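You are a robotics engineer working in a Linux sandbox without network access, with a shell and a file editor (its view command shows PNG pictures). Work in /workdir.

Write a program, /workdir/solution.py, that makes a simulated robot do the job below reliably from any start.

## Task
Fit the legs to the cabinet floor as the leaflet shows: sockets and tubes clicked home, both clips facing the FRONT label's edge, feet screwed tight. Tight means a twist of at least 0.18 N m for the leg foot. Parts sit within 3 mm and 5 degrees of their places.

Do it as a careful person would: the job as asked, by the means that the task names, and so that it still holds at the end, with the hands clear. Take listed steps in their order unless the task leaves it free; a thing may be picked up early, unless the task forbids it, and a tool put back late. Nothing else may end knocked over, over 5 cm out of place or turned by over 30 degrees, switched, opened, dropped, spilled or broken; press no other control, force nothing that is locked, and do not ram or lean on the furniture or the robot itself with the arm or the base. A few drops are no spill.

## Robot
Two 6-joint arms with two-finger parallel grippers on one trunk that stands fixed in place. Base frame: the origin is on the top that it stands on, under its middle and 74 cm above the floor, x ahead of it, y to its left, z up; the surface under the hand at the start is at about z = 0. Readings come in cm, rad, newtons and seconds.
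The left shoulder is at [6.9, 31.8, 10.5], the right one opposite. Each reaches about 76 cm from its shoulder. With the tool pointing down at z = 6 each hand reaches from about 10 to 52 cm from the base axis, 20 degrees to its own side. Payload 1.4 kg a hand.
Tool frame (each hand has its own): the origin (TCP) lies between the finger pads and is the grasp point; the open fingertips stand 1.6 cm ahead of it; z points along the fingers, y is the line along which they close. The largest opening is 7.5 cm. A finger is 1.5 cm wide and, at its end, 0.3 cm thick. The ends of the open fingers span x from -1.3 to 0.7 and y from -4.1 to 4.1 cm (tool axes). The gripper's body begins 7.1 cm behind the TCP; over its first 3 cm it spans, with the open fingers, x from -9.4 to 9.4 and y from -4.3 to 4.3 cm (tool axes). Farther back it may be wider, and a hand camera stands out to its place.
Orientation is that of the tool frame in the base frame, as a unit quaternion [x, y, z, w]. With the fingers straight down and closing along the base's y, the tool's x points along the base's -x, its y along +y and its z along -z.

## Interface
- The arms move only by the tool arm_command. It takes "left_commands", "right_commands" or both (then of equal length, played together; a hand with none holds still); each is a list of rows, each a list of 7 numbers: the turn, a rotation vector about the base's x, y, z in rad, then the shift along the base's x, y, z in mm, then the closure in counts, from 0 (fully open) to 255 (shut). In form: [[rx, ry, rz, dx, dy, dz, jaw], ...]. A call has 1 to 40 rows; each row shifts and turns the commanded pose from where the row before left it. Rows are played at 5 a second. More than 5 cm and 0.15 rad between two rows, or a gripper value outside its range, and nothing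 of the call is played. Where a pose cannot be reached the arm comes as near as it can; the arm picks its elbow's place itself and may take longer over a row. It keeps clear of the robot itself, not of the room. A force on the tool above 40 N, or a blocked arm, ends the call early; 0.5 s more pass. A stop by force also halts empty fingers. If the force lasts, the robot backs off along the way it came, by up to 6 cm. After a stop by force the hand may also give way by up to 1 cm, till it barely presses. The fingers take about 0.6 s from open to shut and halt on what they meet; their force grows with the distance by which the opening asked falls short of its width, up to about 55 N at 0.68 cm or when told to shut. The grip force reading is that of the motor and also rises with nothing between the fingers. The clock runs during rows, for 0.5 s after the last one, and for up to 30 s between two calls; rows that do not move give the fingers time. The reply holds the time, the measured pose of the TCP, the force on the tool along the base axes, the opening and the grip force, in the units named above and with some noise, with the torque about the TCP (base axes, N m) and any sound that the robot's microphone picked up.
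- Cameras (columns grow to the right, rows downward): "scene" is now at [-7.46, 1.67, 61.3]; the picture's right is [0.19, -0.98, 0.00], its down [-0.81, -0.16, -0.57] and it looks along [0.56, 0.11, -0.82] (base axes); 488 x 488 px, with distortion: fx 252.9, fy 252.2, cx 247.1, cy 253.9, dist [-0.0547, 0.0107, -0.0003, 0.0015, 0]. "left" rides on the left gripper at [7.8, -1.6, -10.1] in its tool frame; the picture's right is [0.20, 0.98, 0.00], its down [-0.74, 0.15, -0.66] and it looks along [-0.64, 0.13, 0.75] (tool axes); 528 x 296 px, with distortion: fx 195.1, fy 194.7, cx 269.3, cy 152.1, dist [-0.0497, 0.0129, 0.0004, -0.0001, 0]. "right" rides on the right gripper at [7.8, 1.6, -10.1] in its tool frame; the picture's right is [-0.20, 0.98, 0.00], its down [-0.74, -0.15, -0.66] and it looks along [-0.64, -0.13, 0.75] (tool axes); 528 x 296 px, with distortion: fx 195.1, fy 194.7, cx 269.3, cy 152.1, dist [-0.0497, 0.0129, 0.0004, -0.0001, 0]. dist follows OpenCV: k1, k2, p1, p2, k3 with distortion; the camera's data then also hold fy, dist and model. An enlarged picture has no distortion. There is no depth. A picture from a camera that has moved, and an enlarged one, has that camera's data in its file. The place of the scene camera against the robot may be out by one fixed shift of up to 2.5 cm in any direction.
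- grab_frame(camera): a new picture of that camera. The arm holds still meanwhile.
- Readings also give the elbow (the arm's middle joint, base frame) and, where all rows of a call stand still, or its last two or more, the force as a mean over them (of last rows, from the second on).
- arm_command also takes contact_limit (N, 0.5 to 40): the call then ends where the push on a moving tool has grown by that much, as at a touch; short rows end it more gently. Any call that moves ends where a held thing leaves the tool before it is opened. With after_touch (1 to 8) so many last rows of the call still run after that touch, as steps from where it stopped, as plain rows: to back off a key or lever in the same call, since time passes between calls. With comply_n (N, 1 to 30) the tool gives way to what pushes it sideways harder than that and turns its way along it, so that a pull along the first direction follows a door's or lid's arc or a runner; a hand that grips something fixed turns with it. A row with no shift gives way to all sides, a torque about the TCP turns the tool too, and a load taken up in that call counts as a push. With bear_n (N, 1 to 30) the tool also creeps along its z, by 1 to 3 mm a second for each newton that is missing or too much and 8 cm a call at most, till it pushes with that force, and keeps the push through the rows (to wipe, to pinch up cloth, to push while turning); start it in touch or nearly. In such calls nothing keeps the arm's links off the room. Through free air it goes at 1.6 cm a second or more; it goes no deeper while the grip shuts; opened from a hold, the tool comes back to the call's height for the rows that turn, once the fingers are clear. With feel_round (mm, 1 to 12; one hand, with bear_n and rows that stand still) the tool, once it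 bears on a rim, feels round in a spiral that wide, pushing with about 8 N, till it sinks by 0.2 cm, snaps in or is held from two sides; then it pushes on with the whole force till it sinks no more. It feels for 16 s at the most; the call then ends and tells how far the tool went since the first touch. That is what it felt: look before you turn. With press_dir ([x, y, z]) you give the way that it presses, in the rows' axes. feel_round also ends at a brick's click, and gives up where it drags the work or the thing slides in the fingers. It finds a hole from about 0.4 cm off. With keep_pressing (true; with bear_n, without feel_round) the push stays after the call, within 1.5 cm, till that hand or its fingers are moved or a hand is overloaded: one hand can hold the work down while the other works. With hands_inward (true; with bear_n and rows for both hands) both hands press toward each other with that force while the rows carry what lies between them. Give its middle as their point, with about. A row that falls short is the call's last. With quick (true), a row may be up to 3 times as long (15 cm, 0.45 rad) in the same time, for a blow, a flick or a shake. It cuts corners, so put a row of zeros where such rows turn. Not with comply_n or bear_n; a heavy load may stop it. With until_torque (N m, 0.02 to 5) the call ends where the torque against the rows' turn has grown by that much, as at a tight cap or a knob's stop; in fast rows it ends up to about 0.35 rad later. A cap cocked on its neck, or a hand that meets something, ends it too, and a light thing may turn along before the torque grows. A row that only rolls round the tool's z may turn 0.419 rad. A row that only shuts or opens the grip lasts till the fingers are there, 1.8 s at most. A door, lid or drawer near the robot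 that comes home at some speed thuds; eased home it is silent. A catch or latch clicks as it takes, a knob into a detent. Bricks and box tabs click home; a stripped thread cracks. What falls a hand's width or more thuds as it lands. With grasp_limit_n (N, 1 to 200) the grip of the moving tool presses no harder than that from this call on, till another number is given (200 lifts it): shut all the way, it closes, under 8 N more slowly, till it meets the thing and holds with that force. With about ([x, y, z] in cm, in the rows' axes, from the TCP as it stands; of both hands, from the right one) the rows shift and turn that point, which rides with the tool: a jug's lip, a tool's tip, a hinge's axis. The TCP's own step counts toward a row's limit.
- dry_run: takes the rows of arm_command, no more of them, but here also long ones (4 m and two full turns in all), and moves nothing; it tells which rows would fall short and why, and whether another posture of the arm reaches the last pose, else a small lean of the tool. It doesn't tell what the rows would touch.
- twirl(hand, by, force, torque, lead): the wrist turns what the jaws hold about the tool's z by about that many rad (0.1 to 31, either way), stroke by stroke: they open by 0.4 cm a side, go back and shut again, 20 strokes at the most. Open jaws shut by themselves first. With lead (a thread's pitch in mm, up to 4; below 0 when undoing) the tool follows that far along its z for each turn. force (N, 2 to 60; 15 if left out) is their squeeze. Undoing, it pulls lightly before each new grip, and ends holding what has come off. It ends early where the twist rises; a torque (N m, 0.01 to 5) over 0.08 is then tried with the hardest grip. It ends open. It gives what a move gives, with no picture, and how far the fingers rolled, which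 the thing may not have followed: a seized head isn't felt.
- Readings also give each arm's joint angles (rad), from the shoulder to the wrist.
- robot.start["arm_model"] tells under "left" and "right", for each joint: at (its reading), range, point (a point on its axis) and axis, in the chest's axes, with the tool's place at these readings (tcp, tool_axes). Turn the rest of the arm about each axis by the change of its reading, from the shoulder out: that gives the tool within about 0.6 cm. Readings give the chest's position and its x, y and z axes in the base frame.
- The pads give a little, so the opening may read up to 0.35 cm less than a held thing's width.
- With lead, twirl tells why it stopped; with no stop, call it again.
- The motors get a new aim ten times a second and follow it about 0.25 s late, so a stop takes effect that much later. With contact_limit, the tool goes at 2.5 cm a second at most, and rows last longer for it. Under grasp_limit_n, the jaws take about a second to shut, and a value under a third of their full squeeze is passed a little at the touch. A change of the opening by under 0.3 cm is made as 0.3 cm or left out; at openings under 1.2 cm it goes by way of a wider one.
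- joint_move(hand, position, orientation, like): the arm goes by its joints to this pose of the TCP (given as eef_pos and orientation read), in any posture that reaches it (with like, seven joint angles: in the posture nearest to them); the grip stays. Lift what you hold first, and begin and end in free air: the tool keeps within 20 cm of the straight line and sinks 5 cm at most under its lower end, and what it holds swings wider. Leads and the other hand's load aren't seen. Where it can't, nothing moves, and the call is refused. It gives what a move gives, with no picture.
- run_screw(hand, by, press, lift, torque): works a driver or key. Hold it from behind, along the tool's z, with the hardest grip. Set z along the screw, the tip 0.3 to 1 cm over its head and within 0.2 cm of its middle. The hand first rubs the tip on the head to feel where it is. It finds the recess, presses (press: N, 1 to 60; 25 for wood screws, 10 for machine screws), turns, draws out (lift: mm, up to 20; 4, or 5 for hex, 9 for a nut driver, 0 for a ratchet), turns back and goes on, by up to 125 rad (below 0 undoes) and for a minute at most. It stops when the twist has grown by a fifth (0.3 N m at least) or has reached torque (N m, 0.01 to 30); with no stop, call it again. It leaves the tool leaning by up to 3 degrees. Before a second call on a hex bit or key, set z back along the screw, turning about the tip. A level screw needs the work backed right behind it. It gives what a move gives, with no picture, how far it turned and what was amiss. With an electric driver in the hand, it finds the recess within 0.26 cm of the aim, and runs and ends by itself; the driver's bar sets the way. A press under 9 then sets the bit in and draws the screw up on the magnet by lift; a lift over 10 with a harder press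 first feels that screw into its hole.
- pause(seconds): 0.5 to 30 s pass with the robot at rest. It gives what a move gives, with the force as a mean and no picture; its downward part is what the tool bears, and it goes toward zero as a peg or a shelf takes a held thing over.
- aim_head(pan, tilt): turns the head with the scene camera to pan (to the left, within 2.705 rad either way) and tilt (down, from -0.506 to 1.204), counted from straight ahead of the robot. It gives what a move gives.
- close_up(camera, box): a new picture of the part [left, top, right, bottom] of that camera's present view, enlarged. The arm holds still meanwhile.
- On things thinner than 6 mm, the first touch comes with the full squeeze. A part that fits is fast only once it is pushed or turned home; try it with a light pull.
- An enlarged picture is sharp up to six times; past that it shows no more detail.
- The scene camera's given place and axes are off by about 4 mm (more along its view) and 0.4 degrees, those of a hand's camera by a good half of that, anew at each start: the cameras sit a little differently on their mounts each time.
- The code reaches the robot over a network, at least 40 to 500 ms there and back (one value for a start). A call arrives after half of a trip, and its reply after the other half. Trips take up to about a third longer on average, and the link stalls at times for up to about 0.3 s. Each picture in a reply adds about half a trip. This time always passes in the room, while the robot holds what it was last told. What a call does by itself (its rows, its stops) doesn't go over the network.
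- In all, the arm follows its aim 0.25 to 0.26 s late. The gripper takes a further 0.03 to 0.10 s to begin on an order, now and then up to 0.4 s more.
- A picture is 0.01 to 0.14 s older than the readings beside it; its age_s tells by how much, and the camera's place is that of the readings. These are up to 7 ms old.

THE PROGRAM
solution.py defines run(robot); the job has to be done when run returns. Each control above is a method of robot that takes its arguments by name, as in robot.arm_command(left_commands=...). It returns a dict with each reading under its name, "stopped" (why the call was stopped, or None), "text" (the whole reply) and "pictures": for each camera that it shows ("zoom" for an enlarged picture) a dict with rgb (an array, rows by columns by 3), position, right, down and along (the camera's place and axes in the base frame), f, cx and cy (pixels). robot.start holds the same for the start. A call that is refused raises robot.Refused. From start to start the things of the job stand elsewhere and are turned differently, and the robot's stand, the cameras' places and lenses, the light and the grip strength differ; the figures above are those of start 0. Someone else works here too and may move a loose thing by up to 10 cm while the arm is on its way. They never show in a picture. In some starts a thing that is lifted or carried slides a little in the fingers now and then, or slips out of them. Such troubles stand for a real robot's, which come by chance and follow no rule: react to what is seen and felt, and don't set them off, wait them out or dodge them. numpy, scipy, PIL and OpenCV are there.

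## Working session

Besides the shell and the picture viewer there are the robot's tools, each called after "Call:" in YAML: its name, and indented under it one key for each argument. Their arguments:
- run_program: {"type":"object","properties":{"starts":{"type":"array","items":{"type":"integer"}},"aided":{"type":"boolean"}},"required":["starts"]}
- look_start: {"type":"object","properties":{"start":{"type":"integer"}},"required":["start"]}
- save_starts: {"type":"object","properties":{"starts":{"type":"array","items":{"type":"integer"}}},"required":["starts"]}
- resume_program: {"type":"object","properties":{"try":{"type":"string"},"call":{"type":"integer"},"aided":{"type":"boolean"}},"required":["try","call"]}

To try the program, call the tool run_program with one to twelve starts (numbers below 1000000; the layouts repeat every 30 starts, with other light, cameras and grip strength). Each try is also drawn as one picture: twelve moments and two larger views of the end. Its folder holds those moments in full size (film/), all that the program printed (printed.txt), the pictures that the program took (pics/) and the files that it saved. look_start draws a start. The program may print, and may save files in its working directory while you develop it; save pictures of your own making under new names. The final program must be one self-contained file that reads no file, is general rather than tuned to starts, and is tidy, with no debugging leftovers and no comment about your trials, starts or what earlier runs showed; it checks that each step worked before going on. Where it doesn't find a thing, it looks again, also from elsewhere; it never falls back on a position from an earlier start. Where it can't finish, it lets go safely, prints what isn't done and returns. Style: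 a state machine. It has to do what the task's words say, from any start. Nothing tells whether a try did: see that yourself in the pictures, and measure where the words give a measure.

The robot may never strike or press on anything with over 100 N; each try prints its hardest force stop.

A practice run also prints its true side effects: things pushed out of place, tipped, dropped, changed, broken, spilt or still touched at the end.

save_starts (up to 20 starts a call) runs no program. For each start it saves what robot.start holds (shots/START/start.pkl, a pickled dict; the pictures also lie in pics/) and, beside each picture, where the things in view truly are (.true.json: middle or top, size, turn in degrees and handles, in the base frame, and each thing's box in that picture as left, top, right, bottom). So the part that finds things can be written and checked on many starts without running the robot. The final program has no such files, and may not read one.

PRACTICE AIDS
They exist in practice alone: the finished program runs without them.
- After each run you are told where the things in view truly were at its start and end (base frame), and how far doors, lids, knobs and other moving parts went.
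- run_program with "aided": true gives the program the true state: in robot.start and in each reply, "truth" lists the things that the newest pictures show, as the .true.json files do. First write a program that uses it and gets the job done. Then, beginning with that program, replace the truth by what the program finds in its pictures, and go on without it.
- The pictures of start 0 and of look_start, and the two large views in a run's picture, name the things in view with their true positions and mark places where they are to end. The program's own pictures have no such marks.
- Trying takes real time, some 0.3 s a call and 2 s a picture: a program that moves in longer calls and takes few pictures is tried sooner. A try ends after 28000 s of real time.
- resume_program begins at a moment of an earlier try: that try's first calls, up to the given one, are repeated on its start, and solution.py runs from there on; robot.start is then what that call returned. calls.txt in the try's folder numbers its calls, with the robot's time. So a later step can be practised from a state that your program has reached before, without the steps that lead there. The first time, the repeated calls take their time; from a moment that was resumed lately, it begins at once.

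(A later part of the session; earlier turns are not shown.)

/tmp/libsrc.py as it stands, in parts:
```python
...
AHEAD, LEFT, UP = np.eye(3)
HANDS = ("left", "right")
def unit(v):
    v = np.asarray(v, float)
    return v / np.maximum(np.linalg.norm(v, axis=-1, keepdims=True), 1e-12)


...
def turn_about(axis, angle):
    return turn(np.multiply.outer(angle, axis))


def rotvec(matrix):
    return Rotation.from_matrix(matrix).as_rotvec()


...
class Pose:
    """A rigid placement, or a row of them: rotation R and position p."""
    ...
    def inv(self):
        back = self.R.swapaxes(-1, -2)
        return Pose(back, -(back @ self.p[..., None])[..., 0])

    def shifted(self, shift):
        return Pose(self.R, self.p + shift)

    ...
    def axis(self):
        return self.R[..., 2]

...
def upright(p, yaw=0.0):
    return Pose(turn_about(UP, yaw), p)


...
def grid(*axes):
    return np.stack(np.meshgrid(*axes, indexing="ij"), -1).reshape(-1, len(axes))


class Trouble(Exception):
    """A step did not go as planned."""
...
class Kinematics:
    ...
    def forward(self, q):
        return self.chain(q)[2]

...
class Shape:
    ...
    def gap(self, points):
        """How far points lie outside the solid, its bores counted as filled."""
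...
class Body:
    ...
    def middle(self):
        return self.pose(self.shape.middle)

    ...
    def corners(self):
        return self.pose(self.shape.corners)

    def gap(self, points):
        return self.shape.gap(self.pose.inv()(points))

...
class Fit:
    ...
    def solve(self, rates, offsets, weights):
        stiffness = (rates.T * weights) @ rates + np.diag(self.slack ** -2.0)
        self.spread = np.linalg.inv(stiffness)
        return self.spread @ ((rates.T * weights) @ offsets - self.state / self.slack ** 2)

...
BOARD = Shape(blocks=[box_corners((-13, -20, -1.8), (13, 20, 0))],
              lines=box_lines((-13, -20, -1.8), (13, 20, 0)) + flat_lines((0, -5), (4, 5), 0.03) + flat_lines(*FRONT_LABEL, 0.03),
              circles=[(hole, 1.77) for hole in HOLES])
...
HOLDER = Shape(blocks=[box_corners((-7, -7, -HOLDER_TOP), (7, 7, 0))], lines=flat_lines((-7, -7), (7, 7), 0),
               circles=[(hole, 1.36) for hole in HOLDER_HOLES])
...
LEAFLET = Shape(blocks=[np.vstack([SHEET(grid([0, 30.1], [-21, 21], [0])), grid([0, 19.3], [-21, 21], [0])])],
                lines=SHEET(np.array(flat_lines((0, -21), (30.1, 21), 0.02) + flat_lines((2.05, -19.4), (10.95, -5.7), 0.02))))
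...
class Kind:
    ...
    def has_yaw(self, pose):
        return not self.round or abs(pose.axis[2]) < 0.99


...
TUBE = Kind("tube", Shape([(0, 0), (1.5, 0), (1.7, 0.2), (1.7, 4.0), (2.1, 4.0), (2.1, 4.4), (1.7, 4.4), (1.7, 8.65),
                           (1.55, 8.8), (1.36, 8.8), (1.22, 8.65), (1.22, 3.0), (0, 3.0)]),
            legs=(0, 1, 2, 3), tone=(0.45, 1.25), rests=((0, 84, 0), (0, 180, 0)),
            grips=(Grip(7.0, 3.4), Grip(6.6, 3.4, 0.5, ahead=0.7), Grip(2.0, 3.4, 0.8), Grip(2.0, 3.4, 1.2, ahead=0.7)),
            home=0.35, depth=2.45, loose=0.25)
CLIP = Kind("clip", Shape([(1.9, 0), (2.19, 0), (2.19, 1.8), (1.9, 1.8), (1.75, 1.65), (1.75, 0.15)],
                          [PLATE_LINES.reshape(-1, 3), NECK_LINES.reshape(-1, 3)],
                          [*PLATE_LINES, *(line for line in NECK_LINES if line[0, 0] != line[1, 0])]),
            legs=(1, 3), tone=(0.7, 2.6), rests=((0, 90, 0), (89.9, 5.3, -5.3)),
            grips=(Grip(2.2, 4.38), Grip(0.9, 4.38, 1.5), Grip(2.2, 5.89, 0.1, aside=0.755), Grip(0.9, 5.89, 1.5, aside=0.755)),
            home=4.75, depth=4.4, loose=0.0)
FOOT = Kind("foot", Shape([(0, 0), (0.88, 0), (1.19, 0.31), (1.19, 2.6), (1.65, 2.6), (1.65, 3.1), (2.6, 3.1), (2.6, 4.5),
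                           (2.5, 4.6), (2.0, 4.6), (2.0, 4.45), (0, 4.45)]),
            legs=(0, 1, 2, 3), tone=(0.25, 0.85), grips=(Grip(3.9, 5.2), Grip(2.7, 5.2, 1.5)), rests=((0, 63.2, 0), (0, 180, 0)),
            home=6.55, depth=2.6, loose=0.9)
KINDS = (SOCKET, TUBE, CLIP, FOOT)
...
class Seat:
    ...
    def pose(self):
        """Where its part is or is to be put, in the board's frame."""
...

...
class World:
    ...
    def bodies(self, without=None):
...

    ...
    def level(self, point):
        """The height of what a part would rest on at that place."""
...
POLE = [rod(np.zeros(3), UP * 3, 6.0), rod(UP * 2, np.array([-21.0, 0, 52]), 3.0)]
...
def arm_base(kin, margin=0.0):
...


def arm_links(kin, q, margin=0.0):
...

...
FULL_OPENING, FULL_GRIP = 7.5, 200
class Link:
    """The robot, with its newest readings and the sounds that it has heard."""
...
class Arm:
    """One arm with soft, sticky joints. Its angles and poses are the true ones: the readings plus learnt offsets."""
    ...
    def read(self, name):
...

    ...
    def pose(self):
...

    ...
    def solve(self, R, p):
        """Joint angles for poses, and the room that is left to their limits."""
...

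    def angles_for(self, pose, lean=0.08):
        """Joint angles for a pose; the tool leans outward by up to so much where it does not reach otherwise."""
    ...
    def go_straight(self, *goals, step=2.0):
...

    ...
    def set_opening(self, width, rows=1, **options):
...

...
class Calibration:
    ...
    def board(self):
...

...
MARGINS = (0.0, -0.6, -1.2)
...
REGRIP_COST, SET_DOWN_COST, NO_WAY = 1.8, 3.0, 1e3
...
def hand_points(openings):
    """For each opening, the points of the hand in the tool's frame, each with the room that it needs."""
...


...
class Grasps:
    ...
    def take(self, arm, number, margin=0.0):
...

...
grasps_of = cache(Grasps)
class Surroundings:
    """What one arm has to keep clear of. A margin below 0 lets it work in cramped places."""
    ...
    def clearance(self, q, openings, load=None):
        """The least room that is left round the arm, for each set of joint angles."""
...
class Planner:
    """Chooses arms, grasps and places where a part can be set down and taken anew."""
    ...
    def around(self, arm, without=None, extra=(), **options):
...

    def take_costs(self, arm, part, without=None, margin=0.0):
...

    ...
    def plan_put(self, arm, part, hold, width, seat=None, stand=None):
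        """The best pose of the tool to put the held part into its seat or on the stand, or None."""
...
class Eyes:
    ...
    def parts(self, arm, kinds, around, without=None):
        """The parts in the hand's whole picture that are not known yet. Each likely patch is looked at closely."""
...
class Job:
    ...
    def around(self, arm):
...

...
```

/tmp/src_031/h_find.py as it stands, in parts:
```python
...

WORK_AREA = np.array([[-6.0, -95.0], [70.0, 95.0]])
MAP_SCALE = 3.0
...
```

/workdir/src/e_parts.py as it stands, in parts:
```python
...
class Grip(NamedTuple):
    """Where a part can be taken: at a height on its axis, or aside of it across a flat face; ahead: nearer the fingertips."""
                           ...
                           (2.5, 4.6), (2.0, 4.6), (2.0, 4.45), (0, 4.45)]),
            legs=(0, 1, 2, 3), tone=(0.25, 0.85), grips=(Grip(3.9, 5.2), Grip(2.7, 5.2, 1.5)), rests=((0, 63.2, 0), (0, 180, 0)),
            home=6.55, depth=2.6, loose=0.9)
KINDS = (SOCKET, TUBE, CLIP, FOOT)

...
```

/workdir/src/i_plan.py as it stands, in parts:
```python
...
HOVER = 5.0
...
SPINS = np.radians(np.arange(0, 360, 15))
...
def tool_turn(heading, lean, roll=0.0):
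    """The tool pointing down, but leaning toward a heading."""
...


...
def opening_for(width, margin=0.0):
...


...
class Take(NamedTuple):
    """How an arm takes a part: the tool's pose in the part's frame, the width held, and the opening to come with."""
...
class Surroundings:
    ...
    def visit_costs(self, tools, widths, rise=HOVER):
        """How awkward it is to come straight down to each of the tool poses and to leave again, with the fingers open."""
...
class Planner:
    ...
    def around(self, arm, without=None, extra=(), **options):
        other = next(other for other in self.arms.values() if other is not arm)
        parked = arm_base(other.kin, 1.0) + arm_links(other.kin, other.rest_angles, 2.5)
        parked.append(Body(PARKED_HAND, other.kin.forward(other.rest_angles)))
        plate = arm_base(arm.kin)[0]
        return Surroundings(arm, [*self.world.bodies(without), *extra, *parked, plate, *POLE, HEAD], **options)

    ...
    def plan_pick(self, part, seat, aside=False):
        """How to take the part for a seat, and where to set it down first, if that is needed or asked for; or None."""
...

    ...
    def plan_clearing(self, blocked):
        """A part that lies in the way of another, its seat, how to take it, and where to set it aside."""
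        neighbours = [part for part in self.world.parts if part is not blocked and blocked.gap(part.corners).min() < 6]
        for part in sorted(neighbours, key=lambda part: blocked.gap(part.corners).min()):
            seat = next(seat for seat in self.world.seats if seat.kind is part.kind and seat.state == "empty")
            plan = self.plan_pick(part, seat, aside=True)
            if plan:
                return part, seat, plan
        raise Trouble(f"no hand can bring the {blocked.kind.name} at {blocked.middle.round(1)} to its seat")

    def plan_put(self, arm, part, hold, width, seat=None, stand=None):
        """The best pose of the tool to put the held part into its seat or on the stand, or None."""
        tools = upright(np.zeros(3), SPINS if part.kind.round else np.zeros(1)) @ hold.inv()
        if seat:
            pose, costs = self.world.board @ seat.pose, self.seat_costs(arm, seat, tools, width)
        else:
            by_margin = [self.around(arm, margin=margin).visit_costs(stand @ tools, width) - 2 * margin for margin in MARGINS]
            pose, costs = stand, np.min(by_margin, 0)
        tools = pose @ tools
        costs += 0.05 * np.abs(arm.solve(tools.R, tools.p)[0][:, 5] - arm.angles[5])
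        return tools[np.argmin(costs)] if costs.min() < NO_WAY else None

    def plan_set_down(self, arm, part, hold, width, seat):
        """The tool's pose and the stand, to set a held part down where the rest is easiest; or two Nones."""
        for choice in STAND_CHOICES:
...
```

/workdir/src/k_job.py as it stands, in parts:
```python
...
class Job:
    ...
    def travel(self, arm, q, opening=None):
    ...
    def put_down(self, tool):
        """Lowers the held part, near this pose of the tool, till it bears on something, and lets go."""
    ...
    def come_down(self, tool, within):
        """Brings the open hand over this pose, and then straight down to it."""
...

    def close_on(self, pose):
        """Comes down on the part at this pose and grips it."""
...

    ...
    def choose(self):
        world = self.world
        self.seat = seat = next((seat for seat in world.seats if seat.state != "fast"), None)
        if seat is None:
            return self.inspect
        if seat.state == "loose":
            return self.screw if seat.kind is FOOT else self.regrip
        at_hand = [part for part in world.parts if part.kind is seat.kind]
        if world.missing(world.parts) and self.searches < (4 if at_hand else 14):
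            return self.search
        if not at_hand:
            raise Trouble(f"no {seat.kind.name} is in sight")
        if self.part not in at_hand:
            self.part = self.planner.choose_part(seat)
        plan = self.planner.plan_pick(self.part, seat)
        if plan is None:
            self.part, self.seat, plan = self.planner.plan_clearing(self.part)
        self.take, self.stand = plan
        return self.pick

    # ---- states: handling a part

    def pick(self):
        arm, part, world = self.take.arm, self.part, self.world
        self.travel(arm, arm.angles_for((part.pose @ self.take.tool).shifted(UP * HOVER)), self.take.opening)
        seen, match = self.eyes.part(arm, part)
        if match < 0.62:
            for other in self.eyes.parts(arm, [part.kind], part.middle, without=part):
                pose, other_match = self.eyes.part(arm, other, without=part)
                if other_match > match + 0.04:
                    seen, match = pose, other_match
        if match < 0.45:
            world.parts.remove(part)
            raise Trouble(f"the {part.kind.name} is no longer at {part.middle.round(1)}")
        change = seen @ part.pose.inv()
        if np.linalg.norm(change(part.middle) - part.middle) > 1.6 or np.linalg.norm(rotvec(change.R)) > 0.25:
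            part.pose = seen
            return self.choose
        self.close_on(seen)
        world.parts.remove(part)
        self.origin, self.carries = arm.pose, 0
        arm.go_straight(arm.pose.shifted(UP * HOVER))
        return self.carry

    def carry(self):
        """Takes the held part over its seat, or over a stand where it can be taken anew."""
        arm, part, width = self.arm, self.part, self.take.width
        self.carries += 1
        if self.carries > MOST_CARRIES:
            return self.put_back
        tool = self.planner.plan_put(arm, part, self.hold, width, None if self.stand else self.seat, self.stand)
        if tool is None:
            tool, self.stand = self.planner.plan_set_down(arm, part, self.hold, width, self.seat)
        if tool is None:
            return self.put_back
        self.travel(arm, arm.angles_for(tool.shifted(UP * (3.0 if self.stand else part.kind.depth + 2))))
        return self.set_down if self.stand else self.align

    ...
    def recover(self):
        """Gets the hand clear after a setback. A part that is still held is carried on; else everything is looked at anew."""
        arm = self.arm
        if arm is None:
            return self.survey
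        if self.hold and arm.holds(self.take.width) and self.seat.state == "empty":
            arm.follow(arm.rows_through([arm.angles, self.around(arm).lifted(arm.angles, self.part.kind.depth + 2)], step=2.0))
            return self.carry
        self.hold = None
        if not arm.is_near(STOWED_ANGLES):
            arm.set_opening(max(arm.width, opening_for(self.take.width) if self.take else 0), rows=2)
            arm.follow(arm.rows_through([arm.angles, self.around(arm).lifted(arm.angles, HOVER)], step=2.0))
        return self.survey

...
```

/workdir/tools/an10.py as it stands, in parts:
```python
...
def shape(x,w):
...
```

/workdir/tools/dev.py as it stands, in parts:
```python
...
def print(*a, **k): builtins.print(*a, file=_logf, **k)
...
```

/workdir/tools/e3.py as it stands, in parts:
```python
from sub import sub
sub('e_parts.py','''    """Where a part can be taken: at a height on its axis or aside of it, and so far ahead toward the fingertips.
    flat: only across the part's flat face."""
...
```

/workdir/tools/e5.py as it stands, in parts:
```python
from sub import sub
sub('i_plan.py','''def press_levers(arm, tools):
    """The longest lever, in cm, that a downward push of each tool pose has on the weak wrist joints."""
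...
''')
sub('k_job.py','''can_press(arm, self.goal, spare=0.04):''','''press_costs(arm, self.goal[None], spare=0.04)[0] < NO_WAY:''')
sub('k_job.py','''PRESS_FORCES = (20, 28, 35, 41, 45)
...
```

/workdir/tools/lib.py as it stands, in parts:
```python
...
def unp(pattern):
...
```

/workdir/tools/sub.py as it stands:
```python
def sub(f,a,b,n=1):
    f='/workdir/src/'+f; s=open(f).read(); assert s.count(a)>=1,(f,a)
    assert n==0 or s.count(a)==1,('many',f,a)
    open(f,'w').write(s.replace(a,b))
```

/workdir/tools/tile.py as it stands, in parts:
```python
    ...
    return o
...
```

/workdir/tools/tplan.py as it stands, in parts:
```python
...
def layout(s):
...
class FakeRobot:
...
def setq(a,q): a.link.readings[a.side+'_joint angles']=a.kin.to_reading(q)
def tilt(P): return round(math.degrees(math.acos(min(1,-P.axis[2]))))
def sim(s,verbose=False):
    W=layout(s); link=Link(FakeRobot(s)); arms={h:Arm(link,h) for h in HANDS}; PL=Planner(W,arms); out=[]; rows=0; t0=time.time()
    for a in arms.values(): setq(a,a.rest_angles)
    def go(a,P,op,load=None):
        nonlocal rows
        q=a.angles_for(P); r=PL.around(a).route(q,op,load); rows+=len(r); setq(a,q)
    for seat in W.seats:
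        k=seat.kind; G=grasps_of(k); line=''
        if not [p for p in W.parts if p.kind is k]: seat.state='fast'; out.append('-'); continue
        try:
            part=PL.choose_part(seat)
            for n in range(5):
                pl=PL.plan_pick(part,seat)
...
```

View /tmp/a.png

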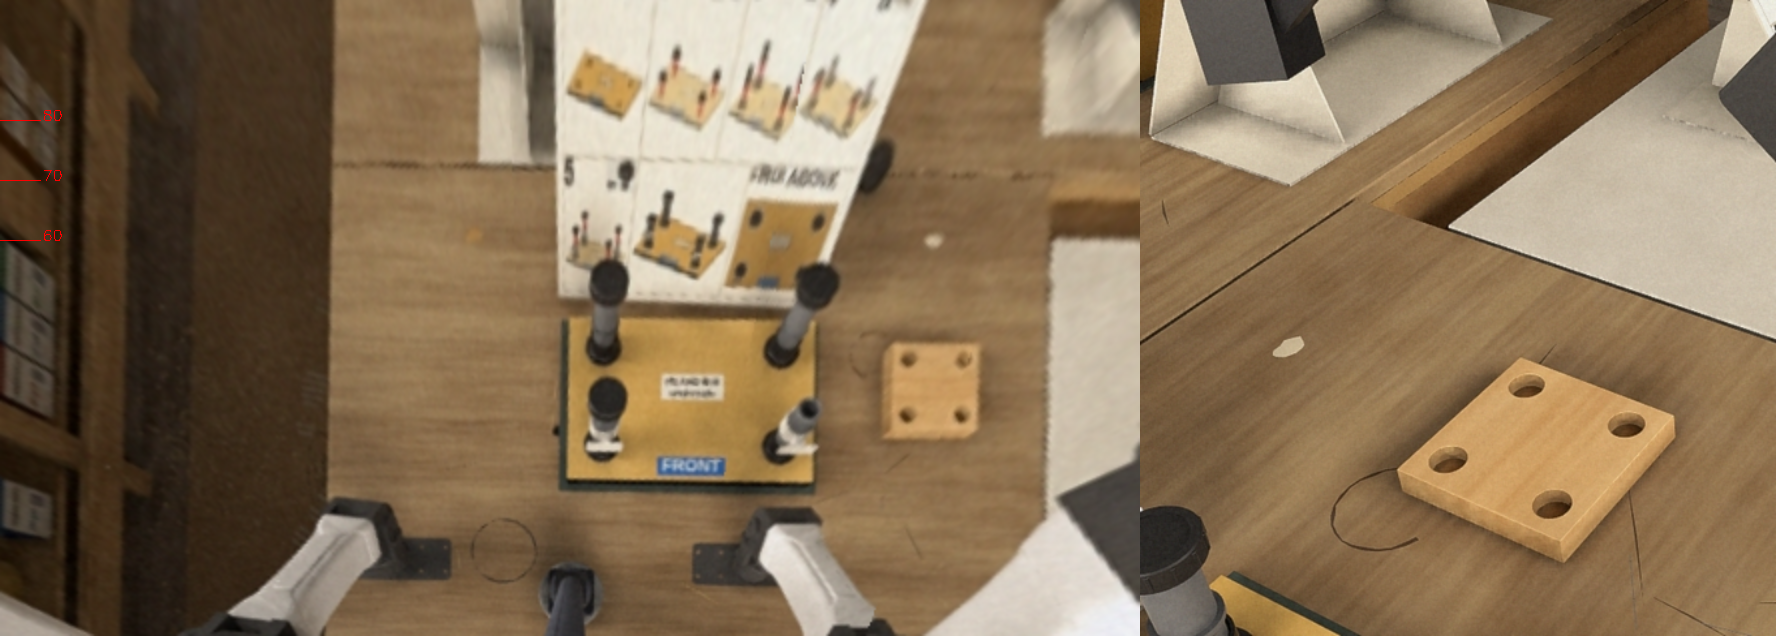

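```bash
cd /workdir/tools && grep -B8 'left the tool' ../runs/037_start34/log.txt | grep PICK | cut -c1-150; grep -h -A1 'RECOVER' ../runs/037_start{34,41,33}/log.txt | cut -c1-700; grep -h -A2 'TAKE_STOCK' ../runs/037_start{34,41,33}/log.txt | grep "\[('" | cut -c1-500
cat > mc.py <<'E'
from tplan import *
rng=np.random.default_rng(int(sys.argv[1])); N=int(sys.argv[2])
def stage(W,n):
    "n seats done"
    for seat in W.seats[:n]:
        seat.state='fast'; ps=[p for p in W.parts if p.kind is seat.kind]
        if ps: W.parts.remove(ps[rng.integers(len(ps))])
def dense(part):
    c=part.corners; m=part.middle; return np.vstack([c,(c+np.roll(c,16,0))/2])
def hitwho(W,arms,part):
    obs=[b for b in W.bodies(part)]+POLE+[arm_base(a.kin)[1] for a in arms.values()]
    for b in obs:
        if np.linalg.norm(b.middle-part.middle)<b.shape.radius+6 and b.gap(dense(part)).min()<-0.02: return b
def nm(b): return getattr(getattr(b,'kind',None),'name',None) or {id(BOARD):'board',id(HOLDER):'holder',id(LEAFLET):'leaflet'}.get(id(b.shape),'leg' if any(b.shape is k.shape for k in KINDS) else 'robot')
def cases():
  while True:
    s=rng.integers(20); W=layout(s); link=Link(FakeRobot(s)); arms={h:Arm(link,h) for h in HANDS}; PL=Planner(W,arms)
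    for a in arms.values(): setq(a,a.rest_angles)
    n=rng.integers(14); stage(W,n); seat=W.seats[n]; ps=[p for p in W.parts if p.kind is seat.kind]
    if not ps: continue
    part=ps[rng.integers(len(ps))]; k=part.kind; mode=rng.choice(['move','drop']); who='-'
    d=turn_about(UP,rng.uniform(0,6.28))@AHEAD
    if mode=='move':
        lvl=W.level(part.middle); part.pose=part.pose.shifted(d*rng.uniform(4,10))
        if W.level(part.middle)!=lvl or hitwho(W,arms,part): continue
    else:
        at=part.middle+rng.uniform(0,1)**2*((W.board@seat.pose).p-part.middle)+d*rng.uniform(0,5); at[2]=W.level(at)+0.03
        if at[2]>0.5 and at[2]<1.5: continue
        post=k.postures[rng.choice(3,p=[.25,.6,.15] if k is not CLIP else [.6,.2,.2]) if k is not TUBE else 1]
        part.pose=upright(at,rng.uniform(0,6.28))@post
        if hitwho(W,arms,part): continue
        if k.round and k.has_yaw(part.pose):
            d=unit(np.cross(part.pose.axis,UP))*rng.choice([-1,1])
            for _ in range(int(rng.uniform(0,12)/.2)):
                old=part.pose; part.pose=old.shifted(d*.2); b=hitwho(W,arms,part)
                if b or abs(W.level(part.middle)-at[2])>.1: part.pose=old; who=nm(b) if b else '-'; break
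    yield s,W,PL,part,seat,mode,who
if __name__=='__main__':
  from collections import Counter
  C=Counter(); bad=[]
  for i,(s,W,PL,part,seat,mode,who) in zip(range(N),cases()):
    ok=lambda: any(PL.take_costs(a,part,margin=m).min()<NO_WAY for m in MARGINS for a in PL.arms.values())
    r='ok'
    if not ok():
        keep=W.parts; W.parts=[part]; r='clear' if ok() else 'dead'; W.parts=keep
        if r=='dead':
            print(s,mode,part.kind.name,part.middle.round(1),'board',W.board.inv()(part.middle)[:2].round(0),'tilt',180-tilt(part.pose),who,flush=True); bad.append((s,W,PL,part,seat,mode,who))
    C[mode,r]+=1
  print(C)
E
sed -i 's/^WORK_AREA = np.array(\[\[-6.0, -95.0\], \[70.0, 95.0\]\])/WORK_AREA = np.array([[-6.0, -95.0], [74.0, 95.0]])/' ../src/h_find.py
(python3 mc.py 1 400 > /tmp/p1.txt 2>&1 &  python3 mc.py 2 400 > /tmp/p2.txt 2>&1; wait); cat /tmp/p1.txt /tmp/p2.txt | sort -k2,3 | cut -c1-150
```

```text
[287] t=459 PICK right the front right tube at [ 30.  -24.    4.1] tilt 84 grasp 44 w3.4 tool 40 stand None
[294] t=477 RECOVER 
      truth [('floor', 32.0, -19.0, 1.1, 0), ('clip', 50.2, 9.2, 0.9, 0), ('clip', 43.3, 19.6, 0.9, 0), ('socket', 40.0, -33.5, 3.0, 0), ('tube', 40.0, -4.5, 6.8, 0), ('foot', 16.7, -57.5, 2.3, 0), ('socket', 24.5, -4.5, 3.0, 0), ('tube', 40.0, -33.5, 6.8, 0), ('foot', 50.8, -56.9, 2.3, 0), ('socket', 24.5, -33.5, 3.0, 0), ('tube', 24.5, -4.5, 6.8, 0), ('foot', 12.4, -68.4, 2.3, 0), ('socket', 40.0, -4.5, 3.0, 0), ('tube', 29.8, -23.8, 4.1, 84), ('foot', 39.9, -73.6, 2.3, 0), ('leaflet', 59.3, -19.7, 13.3, 0)]
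--
[162] t=241 RECOVER 
      truth [('floor', 32.0, -19.0, 1.1, 0), ('clip', 47.8, 11.3, 0.9, 0), ('clip', 56.3, 18.6, 0.9, 0), ('socket', 40.0, -33.5, 3.0, 0), ('tube', 25.9, -46.5, 4.4, 0), ('foot', 11.0, -44.5, 2.3, 0), ('socket', 24.5, -33.5, 3.0, 0), ('tube', 32.5, -46.5, 4.4, 0), ('foot', 12.1, -64.0, 2.3, 0), ('socket', 40.0, -4.5, 3.0, 0), ('tube', 39.0, -45.8, 4.4, 0), ('foot', 36.3, -71.1, 2.3, 0), ('socket', 24.5, -4.5, 3.0, 0), ('tube', 49.0, -46.4, 2.1, 84), ('foot', 49.5, -62.8, 2.3, 0)]
--
[289] t=432 RECOVER 
      truth [('floor', 32.0, -19.0, 1.1, 0), ('clip', 44.4, 10.1, 0.9, 0), ('clip', 53.9, 18.0, 0.9, 0), ('socket', 24.5, -33.5, 3.0, 0), ('tube', 24.5, -33.5, 6.8, 0), ('foot', 10.5, -47.8, 2.3, 0), ('socket', 24.5, -4.5, 3.0, 0), ('tube', 40.0, -33.5, 6.8, 0), ('foot', 50.6, -57.8, 2.3, 0), ('socket', 40.0, -33.5, 3.0, 0), ('tube', 24.5, -4.5, 6.8, 0), ('foot', 22.6, -63.9, 2.3, 0), ('socket', 40.0, -4.5, 3.0, 0), ('tube', 40.0, -4.5, 6.8, 0), ('foot', 50.2, -69.9, 2.3, 0)]
      [('clip', 50.6, 8.6, 0, 0.82), ('tube', 30.3, -45.3, 0, 0.81), ('clip', 43.8, 19.1, 0, 0.8), ('tube', 21.2, -45.5, 84, 0.79), ('tube', 38.4, -45.9, 0, 0.78), ('tube', 47.1, -46.4, 84, 0.76), ('socket', 25.7, 21.6, 0, 0.73), ('socket', 21.8, 9.8, 0, 0.73), ('socket', 34.7, 9.5, 0, 0.73), ('socket', 33.6, 21.4, 0, 0.72), ('foot', 16.1, -57.3, 0, 0.65), ('foot', 38.9, -73.6, 0, 0.64), ('foot', 49.8, -57.3, 0, 0.63), ('foot', 11.5, -68.2, 0, 0.62)] cpu 67.9
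      [('clip', 50.6, 8.6, 0, 0.83), ('clip', 43.8, 19.1, 0, 0.82), ('tube', 33.8, -11.1, 84, 0.79), ('foot', 50.1, -57.3, 0, 0.67), ('foot', 16.1, -57.3, 0, 0.64), ('foot', 11.5, -68.2, 0, 0.63), ('foot', 39.0, -73.6, 0, 0.62)] cpu 11.4
      [('clip', 48.0, 12.0, 0, 0.83), ('clip', 56.5, 19.4, 0, 0.8), ('tube', 27.0, -46.1, 0, 0.8), ('tube', 33.5, -45.9, 0, 0.77), ('tube', 40.0, -45.1, 0, 0.73), ('socket', 31.7, 23.6, 0, 0.72), ('socket', 24.6, 13.3, 0, 0.71), ('socket', 33.7, 11.1, 0, 0.7), ('socket', 14.2, 9.0, 0, 0.7), ('foot', 13.4, -63.7, 0, 0.65), ('foot', 12.1, -44.3, 0, 0.64), ('foot', 37.4, -70.3, 0, 0.64), ('tube', 49.9, -45.5, 84, 0.64), ('foot', 50.3, -61.8, 0, 0.63)] cpu 21.4
      [('clip', 48.1, 12.0, 0, 0.83), ('clip', 56.5, 19.4, 0, 0.8), ('tube', 27.0, -46.1, 0, 0.79), ('tube', 33.5, -45.9, 0, 0.76), ('tube', 40.0, -45.1, 0, 0.73), ('tube', 51.0, -43.7, 84, 0.65), ('foot', 37.4, -70.3, 0, 0.64), ('foot', 12.1, -44.3, 0, 0.63), ('foot', 13.2, -63.8, 0, 0.63), ('foot', 50.2, -61.8, 0, 0.62)] cpu 14.6
      [('tube', 24.8, -45.7, 0, 0.81), ('clip', 54.2, 17.8, 0, 0.81), ('clip', 44.8, 10.0, 0, 0.8), ('tube', 32.6, -44.5, 0, 0.78), ('foot', 10.6, -47.6, 0, 0.73), ('tube', 50.7, -45.9, 84, 0.72), ('tube', 38.9, -45.6, 0, 0.72), ('socket', 36.5, 18.7, 0, 0.72), ('socket', 24.7, 18.6, 0, 0.71), ('socket', 30.4, 9.0, 0, 0.7), ('socket', 18.9, 8.5, 0, 0.69), ('foot', 50.3, -57.7, 0, 0.63), ('foot', 22.4, -63.7, 0, 0.63), ('foot', 49.8, -69.6, 0, 0.62)] cpu 19.4
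      [('clip', 44.8, 10.0, 0, 0.8), ('clip', 53.9, 11.7, 0, 0.78), ('foot', 10.6, -47.6, 0, 0.74), ('foot', 50.3, -57.7, 0, 0.62), ('foot', 22.4, -63.7, 0, 0.62), ('foot', 49.8, -69.6, 0, 0.6)] cpu 15.1
Counter({(np.str_('drop'), 'ok'): 197, (np.str_('move'), 'ok'): 190, (np.str_('drop'), 'dead'): 9, (np.str_('drop'), 'clear'): 2, (np.str_('move'), 'd
Counter({(np.str_('move'), 'ok'): 203, (np.str_('drop'), 'ok'): 180, (np.str_('drop'), 'dead'): 12, (np.str_('drop'), 'clear'): 3, (np.str_('move'), '
4 drop clip [ 27.5 -29.4   4.9] board [ -4. -10.] tilt 90 -
1 drop foot [ 13.7 -24.5   2. ] board [-18.  -5.] tilt 63 -
1 drop foot [ 40.8 -83.4   2. ] board [  9. -64.] tilt 63 -
11 drop foot [ 39.3 -10.4   4. ] board [7. 9.] tilt 63 -
12 drop foot [16.   7.5  2. ] board [-16. -14.] tilt 63 board
12 drop foot [28.1  2.6  4. ] board [ -4. -18.] tilt 63 -
14 drop foot [ 55.2 -73.8   2. ] board [ 23. -65.] tilt 63 -
15 drop foot [ 15.5 -29.2   2.3] board [-17. -10.] tilt 0 -
16 drop foot [ 24.1 -49.1   2. ] board [ -3. -30.] tilt 63 holder
16 drop foot [ 56.3 -60.7   2. ] board [ 29. -42.] tilt 63 -
17 drop foot [ 23.  -27.1   4. ] board [-9. -8.] tilt 63 -
18 drop foot [ 23.5 -42.1   2. ] board [ -8. -23.] tilt 63 board
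2 drop foot [ 25.7 -60.1   2. ] board [ -6. -41.] tilt 63 holder
2 drop foot [ 34.1 -41.    2. ] board [  2. -22.] tilt 63 board
3 drop foot [ 19.3 -31.7   4. ] board [-13. -13.] tilt 63 leg
3 drop foot [ 24.6 -63.3   2. ] board [ -7. -44.] tilt 63 holder
3 drop foot [ 35.8 -41.3   2. ] board [  4. -22.] tilt 63 board
5 drop foot [29.5 -6.8  4. ] board [-2. 12.] tilt 63 leg
8 drop foot [ 54.3 -70.3   2. ] board [ 22. -51.] tilt 63 -
19 drop socket [36.2 -6.9  4.6] board [ 4. 12.] tilt 107 leg
2 drop socket [27.2 -8.5  4.6] board [-5. 11.] tilt 107 leg
15 move foot [ 11.8 -35.3   2.3] board [-20. -16.] tilt 0 -
2 move foot [ 69.6 -52.3   2.3] board [ 38. -33.] tilt 0 -
3 move foot [ 57.  -75.7   2.3] board [ 25. -57.] tilt 0 -
18 move tube [ 13.2 -33.8   4.4] board [-19. -15.] tilt 0 -
```

```bash
cd /workdir/tools && cat > t24.py <<'E'
from lib import *
import glob
name,job=unp('037_start43/s0372.pkl'); a=job.take.arm; o=job.arms['right']; T=job.part.pose@job.take.tool
print(o.angles,job.take.opening)
for h in (0,0.6,4):
  q=a.angles_for(T.shifted(UP*h))-a.offsets; hand=hand_points(np.array([job.take.opening]))[0]; pts=a.kin.forward(q)(hand[:,:3])
  for nm,b in zip(('plate','base','upper','fore','link','wrist'),arm_base(o.kin)+arm_links(o.kin,o.motor_angles)):
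    g=b.gap(pts)-hand[:,3]; k=np.argmin(g); print(h,nm,g[k].round(1),hand[k],end=' | ')
  print()
f=sorted(glob.glob('../runs/037_start32/stock*.pkl'))[2]
name,job=unp('037_start32/s0606.pkl'); part=job.world.parts[0]; print(part.pose.axis,part.middle,job.seat)
for m in MARGINS: print([job.planner.take_costs(a,part,margin=m).min() for a in job.arms.values()])
E
python3 t24.py
```

```text
[-0.903 -0.168  1.372  1.257  0.008  0.011] 7.5
0 plate 2.5 [ 0.55  -3.75   1.55   0.326] | 0 base 1.5 [-1.425 -4.51   0.5    0.41 ] | 0 upper 2.7 [-9.4 -4.4 -7.1  1.1] | 0 fore 13.1 [ -9.4  -4.4 -10.1   1.2] | 0 link 29.2 [ -9.4   4.4 -10.1   1.2] | 0 wrist 26.4 [-9.4  4.4 -7.1  1.1] | 
0.6 plate 3.1 [ 0.55  -3.75   1.55   0.326] | 0.6 base 1.5 [-1.425 -4.51   0.5    0.41 ] | 0.6 upper 2.6 [-9.4 -4.4 -7.1  1.1] | 0.6 fore 12.6 [ -9.4  -4.4 -10.1   1.2] | 0.6 link 28.7 [ -9.4   4.4 -10.1   1.2] | 0.6 wrist 26.0 [-9.4  4.4 -7.1  1.1] | 
4 plate 6.5 [ 0.55  -3.75   1.55   0.326] | 4 base 1.5 [-1.425 -4.51   0.5    0.41 ] | 4 upper 2.3 [-1.425 -4.51   0.5    0.41 ] | 4 fore 9.9 [ -9.4  -4.4 -10.1   1.2] | 4 link 26.0 [ -9.4   4.4 -10.1   1.2] | 4 wrist 23.9 [-9.4  4.4 -7.1  1.1] | 
[-0.885 -0.115  0.451] [ 69.817 -48.219   1.971] the front right foot
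[np.float64(1000.0), np.float64(1000.0)]
[np.float64(1000.0), np.float64(1000.0)]
[np.float64(1000.0), np.float64(1000.0)]
```

```bash
cd /workdir/tools && cat > t24.py <<'E'
from lib import *
name,job=unp('037_start32/s0606.pkl'); part=job.world.parts[0]; a=job.arms['right']; G=grasps_of(FOOT); T=part.pose@G.tools
lean,slant=np.arccos(-T.axis[:,2]),np.abs(T.R[:,2,1]); q,room=a.solve(T.R,T.p); q2,room2=a.solve(T.R,T.p+UP*5)
for k in np.nonzero((lean<1.1)&(slant<0.5)&(room>0))[0]:
    S=job.planner.around(a,part,[part],margin=-1.2); out=[]
    for b in S.bodies:
        c=Surroundings(a,[b],floor=-99,margin=-1.2).clearance(q[k][None],6.6)[0]
        if c<0: out.append((b.middle.round(0).tolist(),round(c,1)))
    print(k,lean[k].round(2),slant[k].round(2),room[k].round(2),room2[k].round(2),'floor',Surroundings(a,[],margin=-1.2).clearance(q[k][None],6.6).round(1),out[:2])
E
python3 t24.py | cut -c1-200
```

```text
301 0.77 0.23 0.01 -0.15 floor [0.2] []
302 0.81 0.45 0.17 0.07 floor [-0.4] [([59.0, -19.0, 13.0], np.float64(-0.5))]
322 0.95 0.45 0.07 -0.09 floor [-0.3] []
323 0.94 0.23 0.12 -0.01 floor [-0.3] []
324 0.93 0.0 0.17 0.08 floor [-0.2] []
325 0.94 0.23 0.24 0.16 floor [-0.3] []
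326 0.95 0.45 0.3 0.24 floor [-0.3] [([59.0, -19.0, 13.0], np.float64(-0.8))]
1022 0.81 0.45 0.11 -0.02 floor [-1.] [([59.0, -19.0, 13.0], np.float64(-0.6))]
1043 0.94 0.23 0.05 -0.15 floor [-0.9] []
1044 0.93 0.0 0.12 0.01 floor [-0.7] []
1045 0.94 0.23 0.19 0.11 floor [-0.9] []
1046 0.95 0.45 0.26 0.2 floor [-0.9] [([59.0, -19.0, 13.0], np.float64(-1.0))]
```

```bash
cd /workdir/tools && cat > _e.py <<'E'
from sub import sub
f='i_plan.py'
sub(f,'''        parked = arm_base(other.kin, 1.0) + arm_links(other.kin, other.rest_angles, 2.5)
''','''        parked = arm_base(other.kin, 3.0) + arm_links(other.kin, other.rest_angles, 4.3)
''')
sub(f,'''        """A part that lies in the way of another, its seat, how to take it, and where to set it aside."""''',
'''        """A part that lies in the way of another, its seat, and the plan to set it aside; or None."""''')
sub(f,'''                return part, seat, plan
        raise Trouble(f"no hand can bring the {blocked.kind.name} at {blocked.middle.round(1)} to its seat")
''','''                return part, seat, plan
        return None

    def plan_shift(self, part, seat):
        """How to take a part that no proper grasp fits, with the fingers round it any way, and the tool's pose to set it down."""
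        heading, lean, roll, rise = grid(SPINS, np.radians([0, 15, 28, 38, 46, 52]), SPINS[::2], [0, 0.6, 1.2]).T
        tools = Pose(tool_turn(heading, lean, roll), part.corners.mean(0) + np.outer(rise, UP))
        for margin in MARGINS:
            for arm in self.arms.values():
                costs = self.around(arm, part, [part], margin=margin).visit_costs(tools, FULL_OPENING) + rise
                if costs.min() < NO_WAY:
                    take = Take(arm, part.pose.inv() @ tools[np.argmin(costs)], None, FULL_OPENING)
                    goal = self.plan_set_down(arm, part, take.tool.inv(), FULL_OPENING, seat)[0]
                    if goal:
                        return take, goal
        raise Trouble(f"no hand can take the {part.kind.name} at {part.middle.round(1)}")
''')
E
python3 _e.py; python3 - <<'E'
s=open('mc.py').read()
s=s.replace("""            print(s,mode""","""            t0=time.time()
            try: tk,goal=PL.plan_shift(part,seat); T=part.pose@tk.tool; r='shift'; who+=' SHIFT lean %d slant %.2f rise %.1f goal %s %.0fs'%(tilt(T),T.R[2,1],T.p[2]-part.corners.mean(0)[2],goal.p.round(0),time.time()-t0)
            except Trouble: pass
            print(s,mode""")
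open('mc.py','w').write(s)
E
(python3 mc.py 1 400 > /tmp/p1.txt 2>&1 &  python3 mc.py 2 400 > /tmp/p2.txt 2>&1; wait); cat /tmp/p1.txt /tmp/p2.txt | sort -k2,3 | grep -v Counter | cut -c1-150
```

```text
4 drop clip [ 27.5 -29.4   4.9] board [ -4. -10.] tilt 90 -
1 drop foot [ 13.7 -24.5   2. ] board [-18.  -5.] tilt 63 -
1 drop foot [ 40.8 -83.4   2. ] board [  9. -64.] tilt 63 - SHIFT lean 46 slant -0.00 rise -0.0 goal [18. 12.  2.] 12s
11 drop foot [ 39.3 -10.4   4. ] board [7. 9.] tilt 63 - SHIFT lean 15 slant 0.26 rise 0.6 goal [18. 17.  3.] 8s
12 drop foot [16.   7.5  2. ] board [-16. -14.] tilt 63 board SHIFT lean 15 slant -0.00 rise -0.0 goal [18. 48.  2.] 9s
12 drop foot [28.1  2.6  4. ] board [ -4. -18.] tilt 63 - SHIFT lean 0 slant 0.00 rise 0.0 goal [ 18. -18.   2.] 10s
14 drop foot [ 55.2 -73.8   2. ] board [ 23. -65.] tilt 63 - SHIFT lean 52 slant -0.00 rise 0.6 goal [24. 18.  3.] 9s
15 drop foot [ 15.5 -29.2   2.3] board [-17. -10.] tilt 0 -
16 drop foot [ 24.1 -49.1   2. ] board [ -3. -30.] tilt 63 holder SHIFT lean 0 slant -0.00 rise 0.0 goal [18. 18.  2.] 8s
16 drop foot [ 56.3 -60.7   2. ] board [ 29. -42.] tilt 63 - SHIFT lean 38 slant -0.00 rise 0.0 goal [18. 12.  2.] 8s
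17 drop foot [ 23.  -27.1   4. ] board [-9. -8.] tilt 63 - SHIFT lean 46 slant 0.00 rise -0.0 goal [24. 18.  2.] 10s
18 drop foot [ 23.5 -42.1   2. ] board [ -8. -23.] tilt 63 board SHIFT lean 15 slant -0.00 rise 0.0 goal [24. 12.  2.] 9s
2 drop foot [ 25.7 -60.1   2. ] board [ -6. -41.] tilt 63 holder SHIFT lean 0 slant -0.00 rise 0.0 goal [18. 18.  2.] 10s
2 drop foot [ 34.1 -41.    2. ] board [  2. -22.] tilt 63 board SHIFT lean 0 slant -0.00 rise 0.0 goal [18. 18.  2.] 11s
3 drop foot [ 19.3 -31.7   4. ] board [-13. -13.] tilt 63 leg SHIFT lean 28 slant -0.23 rise 1.2 goal [19. 17.  3.] 13s
3 drop foot [ 24.6 -63.3   2. ] board [ -7. -44.] tilt 63 holder SHIFT lean 0 slant 0.00 rise 0.0 goal [18. 18.  2.] 12s
3 drop foot [ 35.8 -41.3   2. ] board [  4. -22.] tilt 63 board SHIFT lean 15 slant -0.00 rise 0.0 goal [18. 18.  2.] 9s
5 drop foot [29.5 -6.8  4. ] board [-2. 12.] tilt 63 leg SHIFT lean 15 slant 0.00 rise 0.6 goal [18. 18.  3.] 12s
8 drop foot [ 54.3 -70.3   2. ] board [ 22. -51.] tilt 63 - SHIFT lean 46 slant 0.00 rise -0.0 goal [18. 18.  2.] 9s
19 drop socket [36.2 -6.9  4.6] board [ 4. 12.] tilt 107 leg
2 drop socket [27.2 -8.5  4.6] board [-5. 11.] tilt 107 leg
15 move foot [ 11.8 -35.3   2.3] board [-20. -16.] tilt 0 -
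2 move foot [ 69.6 -52.3   2.3] board [ 38. -33.] tilt 0 -
3 move foot [ 57.  -75.7   2.3] board [ 25. -57.] tilt 0 -
18 move tube [ 13.2 -33.8   4.4] board [-19. -15.] tilt 0 -
```

```bash
cd /workdir/tools && cat > _e.py <<'E'
from sub import sub
sub('i_plan.py','[0, 0.6, 1.2]).T','[0, 0.6, 1.2, 1.8]).T')
sub('e_parts.py','''grips=(Grip(3.9, 5.2), Grip(2.7, 5.2, 1.5)), rests=((0, 63.2, 0), (0, 180, 0)),
''','''rests=((0, 63.2, 0), (0, 180, 0)),
            grips=(Grip(3.9, 5.2), Grip(4.5, 5.2, 1.0), Grip(2.7, 5.2, 1.5)),
''')
sub('k_job.py','''        plan = self.planner.plan_pick(self.part, seat)
        if plan is None:
            self.part, self.seat, plan = self.planner.plan_clearing(self.part)
        self.take, self.stand = plan
        return self.pick
''','''        plan = self.planner.plan_pick(self.part, seat)
        if plan is None:
            clearing = self.planner.plan_clearing(self.part)
            if clearing is None:
                return self.shift
            self.part, self.seat, plan = clearing
        self.take, self.stand = plan
        return self.pick
''')
s=open('../src/k_job.py').read()
a=s.index('    def pick(self):'); b=s.index('    def carry(self):')
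s=s[:a]+'''    def approach(self):
        """Goes over the part and looks at it. Returns where it is seen; None if it has moved, and is known anew."""
        arm, part = self.take.arm, self.part
        self.travel(arm, arm.angles_for((part.pose @ self.take.tool).shifted(UP * HOVER)), self.take.opening)
        seen, match = self.eyes.part(arm, part)
        if match < 0.62:
            for other in self.eyes.parts(arm, [part.kind], part.middle, without=part):
                pose, other_match = self.eyes.part(arm, other, without=part)
                if other_match > match + 0.04:
                    seen, match = pose, other_match
        if match < 0.45:
            self.world.parts.remove(part)
            raise Trouble(f"the {part.kind.name} is no longer at {part.middle.round(1)}")
        change = seen @ part.pose.inv()
        if np.linalg.norm(change(part.middle) - part.middle) < 1.6 and np.linalg.norm(rotvec(change.R)) < 0.25:
            return seen
        part.pose = seen
        return None

    def lift_part(self):
        self.world.parts.remove(self.part)
        self.origin, self.carries = self.arm.pose, 0
        self.arm.go_straight(self.origin.shifted(UP * HOVER))

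    def pick(self):
        seen = self.approach()
        if seen is None:
            return self.choose
        self.close_on(seen)
        self.lift_part()
        return self.carry

    def shift(self):
        """Moves a part that no proper grasp fits to a free place, held any way."""
        self.take, goal = self.planner.plan_shift(self.part, self.seat)
        arm, seen = self.take.arm, self.approach()
        if seen is None:
            return self.choose
        self.come_down(seen @ self.take.tool, 0.3)
        arm.set_opening(0, grasp_limit_n=30)
        if arm.width < 1.0:
            raise Trouble(f"the {arm.side} hand closed beside the {self.part.kind.name}")
        self.take, self.hold, self.stand = self.take._replace(width=arm.width), self.take.tool.inv(), None
        self.lift_part()
        self.travel(arm, arm.angles_for(goal.shifted(UP * 3.0)))
        self.put_down(goal)
        return self.survey

'''+s[b:]
open('../src/k_job.py','w').write(s)
sub('k_job.py','''            arm.set_opening(max(arm.width, opening_for(self.take.width) if self.take else 0), rows=2)
''','''            arm.set_opening(max(arm.width, self.take.opening if self.take else 0), rows=2)
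''')
E
python3 _e.py; cat > t25.py <<'E'
from mc import *
for i,(s,W,PL,part,seat,mode,who) in zip(range(400),cases()):
    if (s,round(part.middle[0],1)) in ((4,27.5),(19,36.2),(2,27.2),(2,69.6),(3,57.0)):
        heading, lean, roll, rise = grid(SPINS, np.radians([0, 15, 28, 38, 46, 52]), SPINS[::2], [0, 0.6, 1.2,1.8]).T
        tools = Pose(tool_turn(heading, lean, roll), part.corners.mean(0) + np.outer(rise, UP))
        print(s,part.kind.name,part.middle,part.pose.axis,[(PL.around(a, part, [part], margin=-1.2).visit_costs(tools, FULL_OPENING)<NO_WAY).sum() for a in PL.arms.values()],[(PL.take_costs(a,part,margin=-1.2)<NO_WAY).sum() for a in PL.arms.values()],[(Surroundings(a,[part]).visit_costs(tools, FULL_OPENING)<NO_WAY).sum() for a in PL.arms.values()])
E
python3 t25.py 1 400; python3 t25.py 2 400
```

```text
2 socket [27.163 -8.473  4.621] [-0.786 -0.547 -0.287] [np.int64(414), np.int64(1450)] [np.int64(0), np.int64(0)] [np.int64(967), np.int64(1927)]
3 foot [ 56.957 -75.726   2.3  ] [0. 0. 1.] [np.int64(0), np.int64(0)] [np.int64(0), np.int64(0)] [np.int64(0), np.int64(0)]
2 foot [ 69.596 -52.298   2.3  ] [0. 0. 1.] [np.int64(0), np.int64(0)] [np.int64(0), np.int64(0)] [np.int64(0), np.int64(0)]
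19 socket [36.235 -6.881  4.621] [ 0.687 -0.668 -0.287] [np.int64(383), np.int64(869)] [np.int64(0), np.int64(0)] [np.int64(574), np.int64(1670)]
4 clip [ 27.536 -29.402   4.948] [ 0.462 -0.887 -0.   ] [np.int64(0), np.int64(837)] [np.int64(0), np.int64(0)] [np.int64(0), np.int64(1015)]
```

```bash
cd /workdir/tools && cat > t26.py <<'E'
from mc import *
def chain(W,PL,part,seat):
    line=''
    for n in range(6):
        pl=PL.plan_pick(part,seat)
        if pl is None: return line+' !! no pick'
        tk,stand=pl; a=tk.arm; tool=part.pose@tk.tool; hold=tk.tool.inv(); W.parts.remove(part)
        put=PL.plan_put(a,part,hold,tk.width,None if stand else seat,stand); W.parts.append(part)
        if put is None: return line+' !! no put'
        line+='%s w%.1f h%.1f %d/%d>%d'%(a.side[0].upper(),tk.width,tk.tool.p[2],tilt(tk.tool),tilt(tool),tilt(put))
        if not stand: return line
        line+='@%d,%d t%d  '%(*stand.p[:2],180-tilt(stand)); part.pose=stand
    return line+' !! loop'
if __name__=='__main__':
  for s,n in ((1,1),(1,5),(1,8),(1,11))[int(sys.argv[1])::2]:
    for post in (1,2):
      for yaw in (0.3,2.0,4.0):
        W=layout(s); link=Link(FakeRobot(s)); arms={h:Arm(link,h) for h in HANDS}; PL=Planner(W,arms)
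        for a in arms.values(): setq(a,a.rest_angles)
        stage(W,n); seat=W.seats[n]; k=seat.kind; part=[p for p in W.parts if p.kind is k][0]
        part.pose=upright([33,-19,2],yaw)@k.postures[post]; t0=time.time()
        print(k.name,post,yaw,chain(W,PL,part,seat),'%.0fs'%(time.time()-t0),flush=True)
E
(python3 t26.py 0 0 > /tmp/p1.txt 2>&1 &  python3 t26.py 1 0 > /tmp/p2.txt 2>&1; wait); cat /tmp/p1.txt /tmp/p2.txt
```

```text
socket 1 0.3  !! no pick 21s
socket 1 2.0  !! no pick 21s
socket 1 4.0  !! no pick 21s
socket 2 0.3  !! no pick 20s
socket 2 2.0  !! no pick 19s
socket 2 4.0  !! no pick 20s
clip 1 0.3 R w4.4 h2.2 90/0>0@24,-18 t90  L w4.4 h2.2 36/54>36@24,12 t0  R w4.4 h2.2 10/10>10 25s
clip 1 2.0 R w4.4 h2.2 90/0>0@24,-18 t90  L w4.4 h2.2 36/54>36@24,12 t0  R w4.4 h2.2 10/10>10 23s
clip 1 4.0 R w4.4 h2.2 75/15>15@24,12 t90  L w4.4 h2.2 44/46>44@18,12 t0  R w4.4 h2.2 10/10>10 25s
clip 2 0.3  !! no pick 62s
clip 2 2.0  !! no pick 53s
clip 2 4.0 R w5.9 h2.2 44/46>44@24,-18 t0  R w4.4 h2.2 0/0>0 4s
tube 1 0.3 R w3.4 h7.0 90/6>6@14,9 t84  L w3.4 h7.0 44/40>44 8s
tube 1 2.0 L w3.4 h7.0 52/32>52 0s
tube 1 4.0 R w3.4 h7.0 52/32>52 0s
tube 2 0.3 R w3.4 h2.0 135/45>51@25,-18 t84  R w3.4 h7.0 75/9>9@16,-54 t84  R w3.4 h7.0 44/40>44 15s
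tube 2 2.0 R w3.4 h2.0 135/45>51@25,-18 t84  R w3.4 h7.0 75/9>9@16,-54 t84  R w3.4 h7.0 44/40>44 15s
tube 2 4.0 R w3.4 h2.0 135/45>51@25,-18 t84  R w3.4 h7.0 75/9>9@16,-54 t84  R w3.4 h7.0 44/40>44 15s
foot 1 0.3 R w5.2 h3.9 52/11>52 1s
foot 1 2.0 R w5.2 h3.9 44/19>44 0s
foot 1 4.0 R w5.2 h3.9 52/11>52 0s
foot 2 0.3  !! no pick 48s
foot 2 2.0  !! no pick 53s
foot 2 4.0  !! no pick 58s
```

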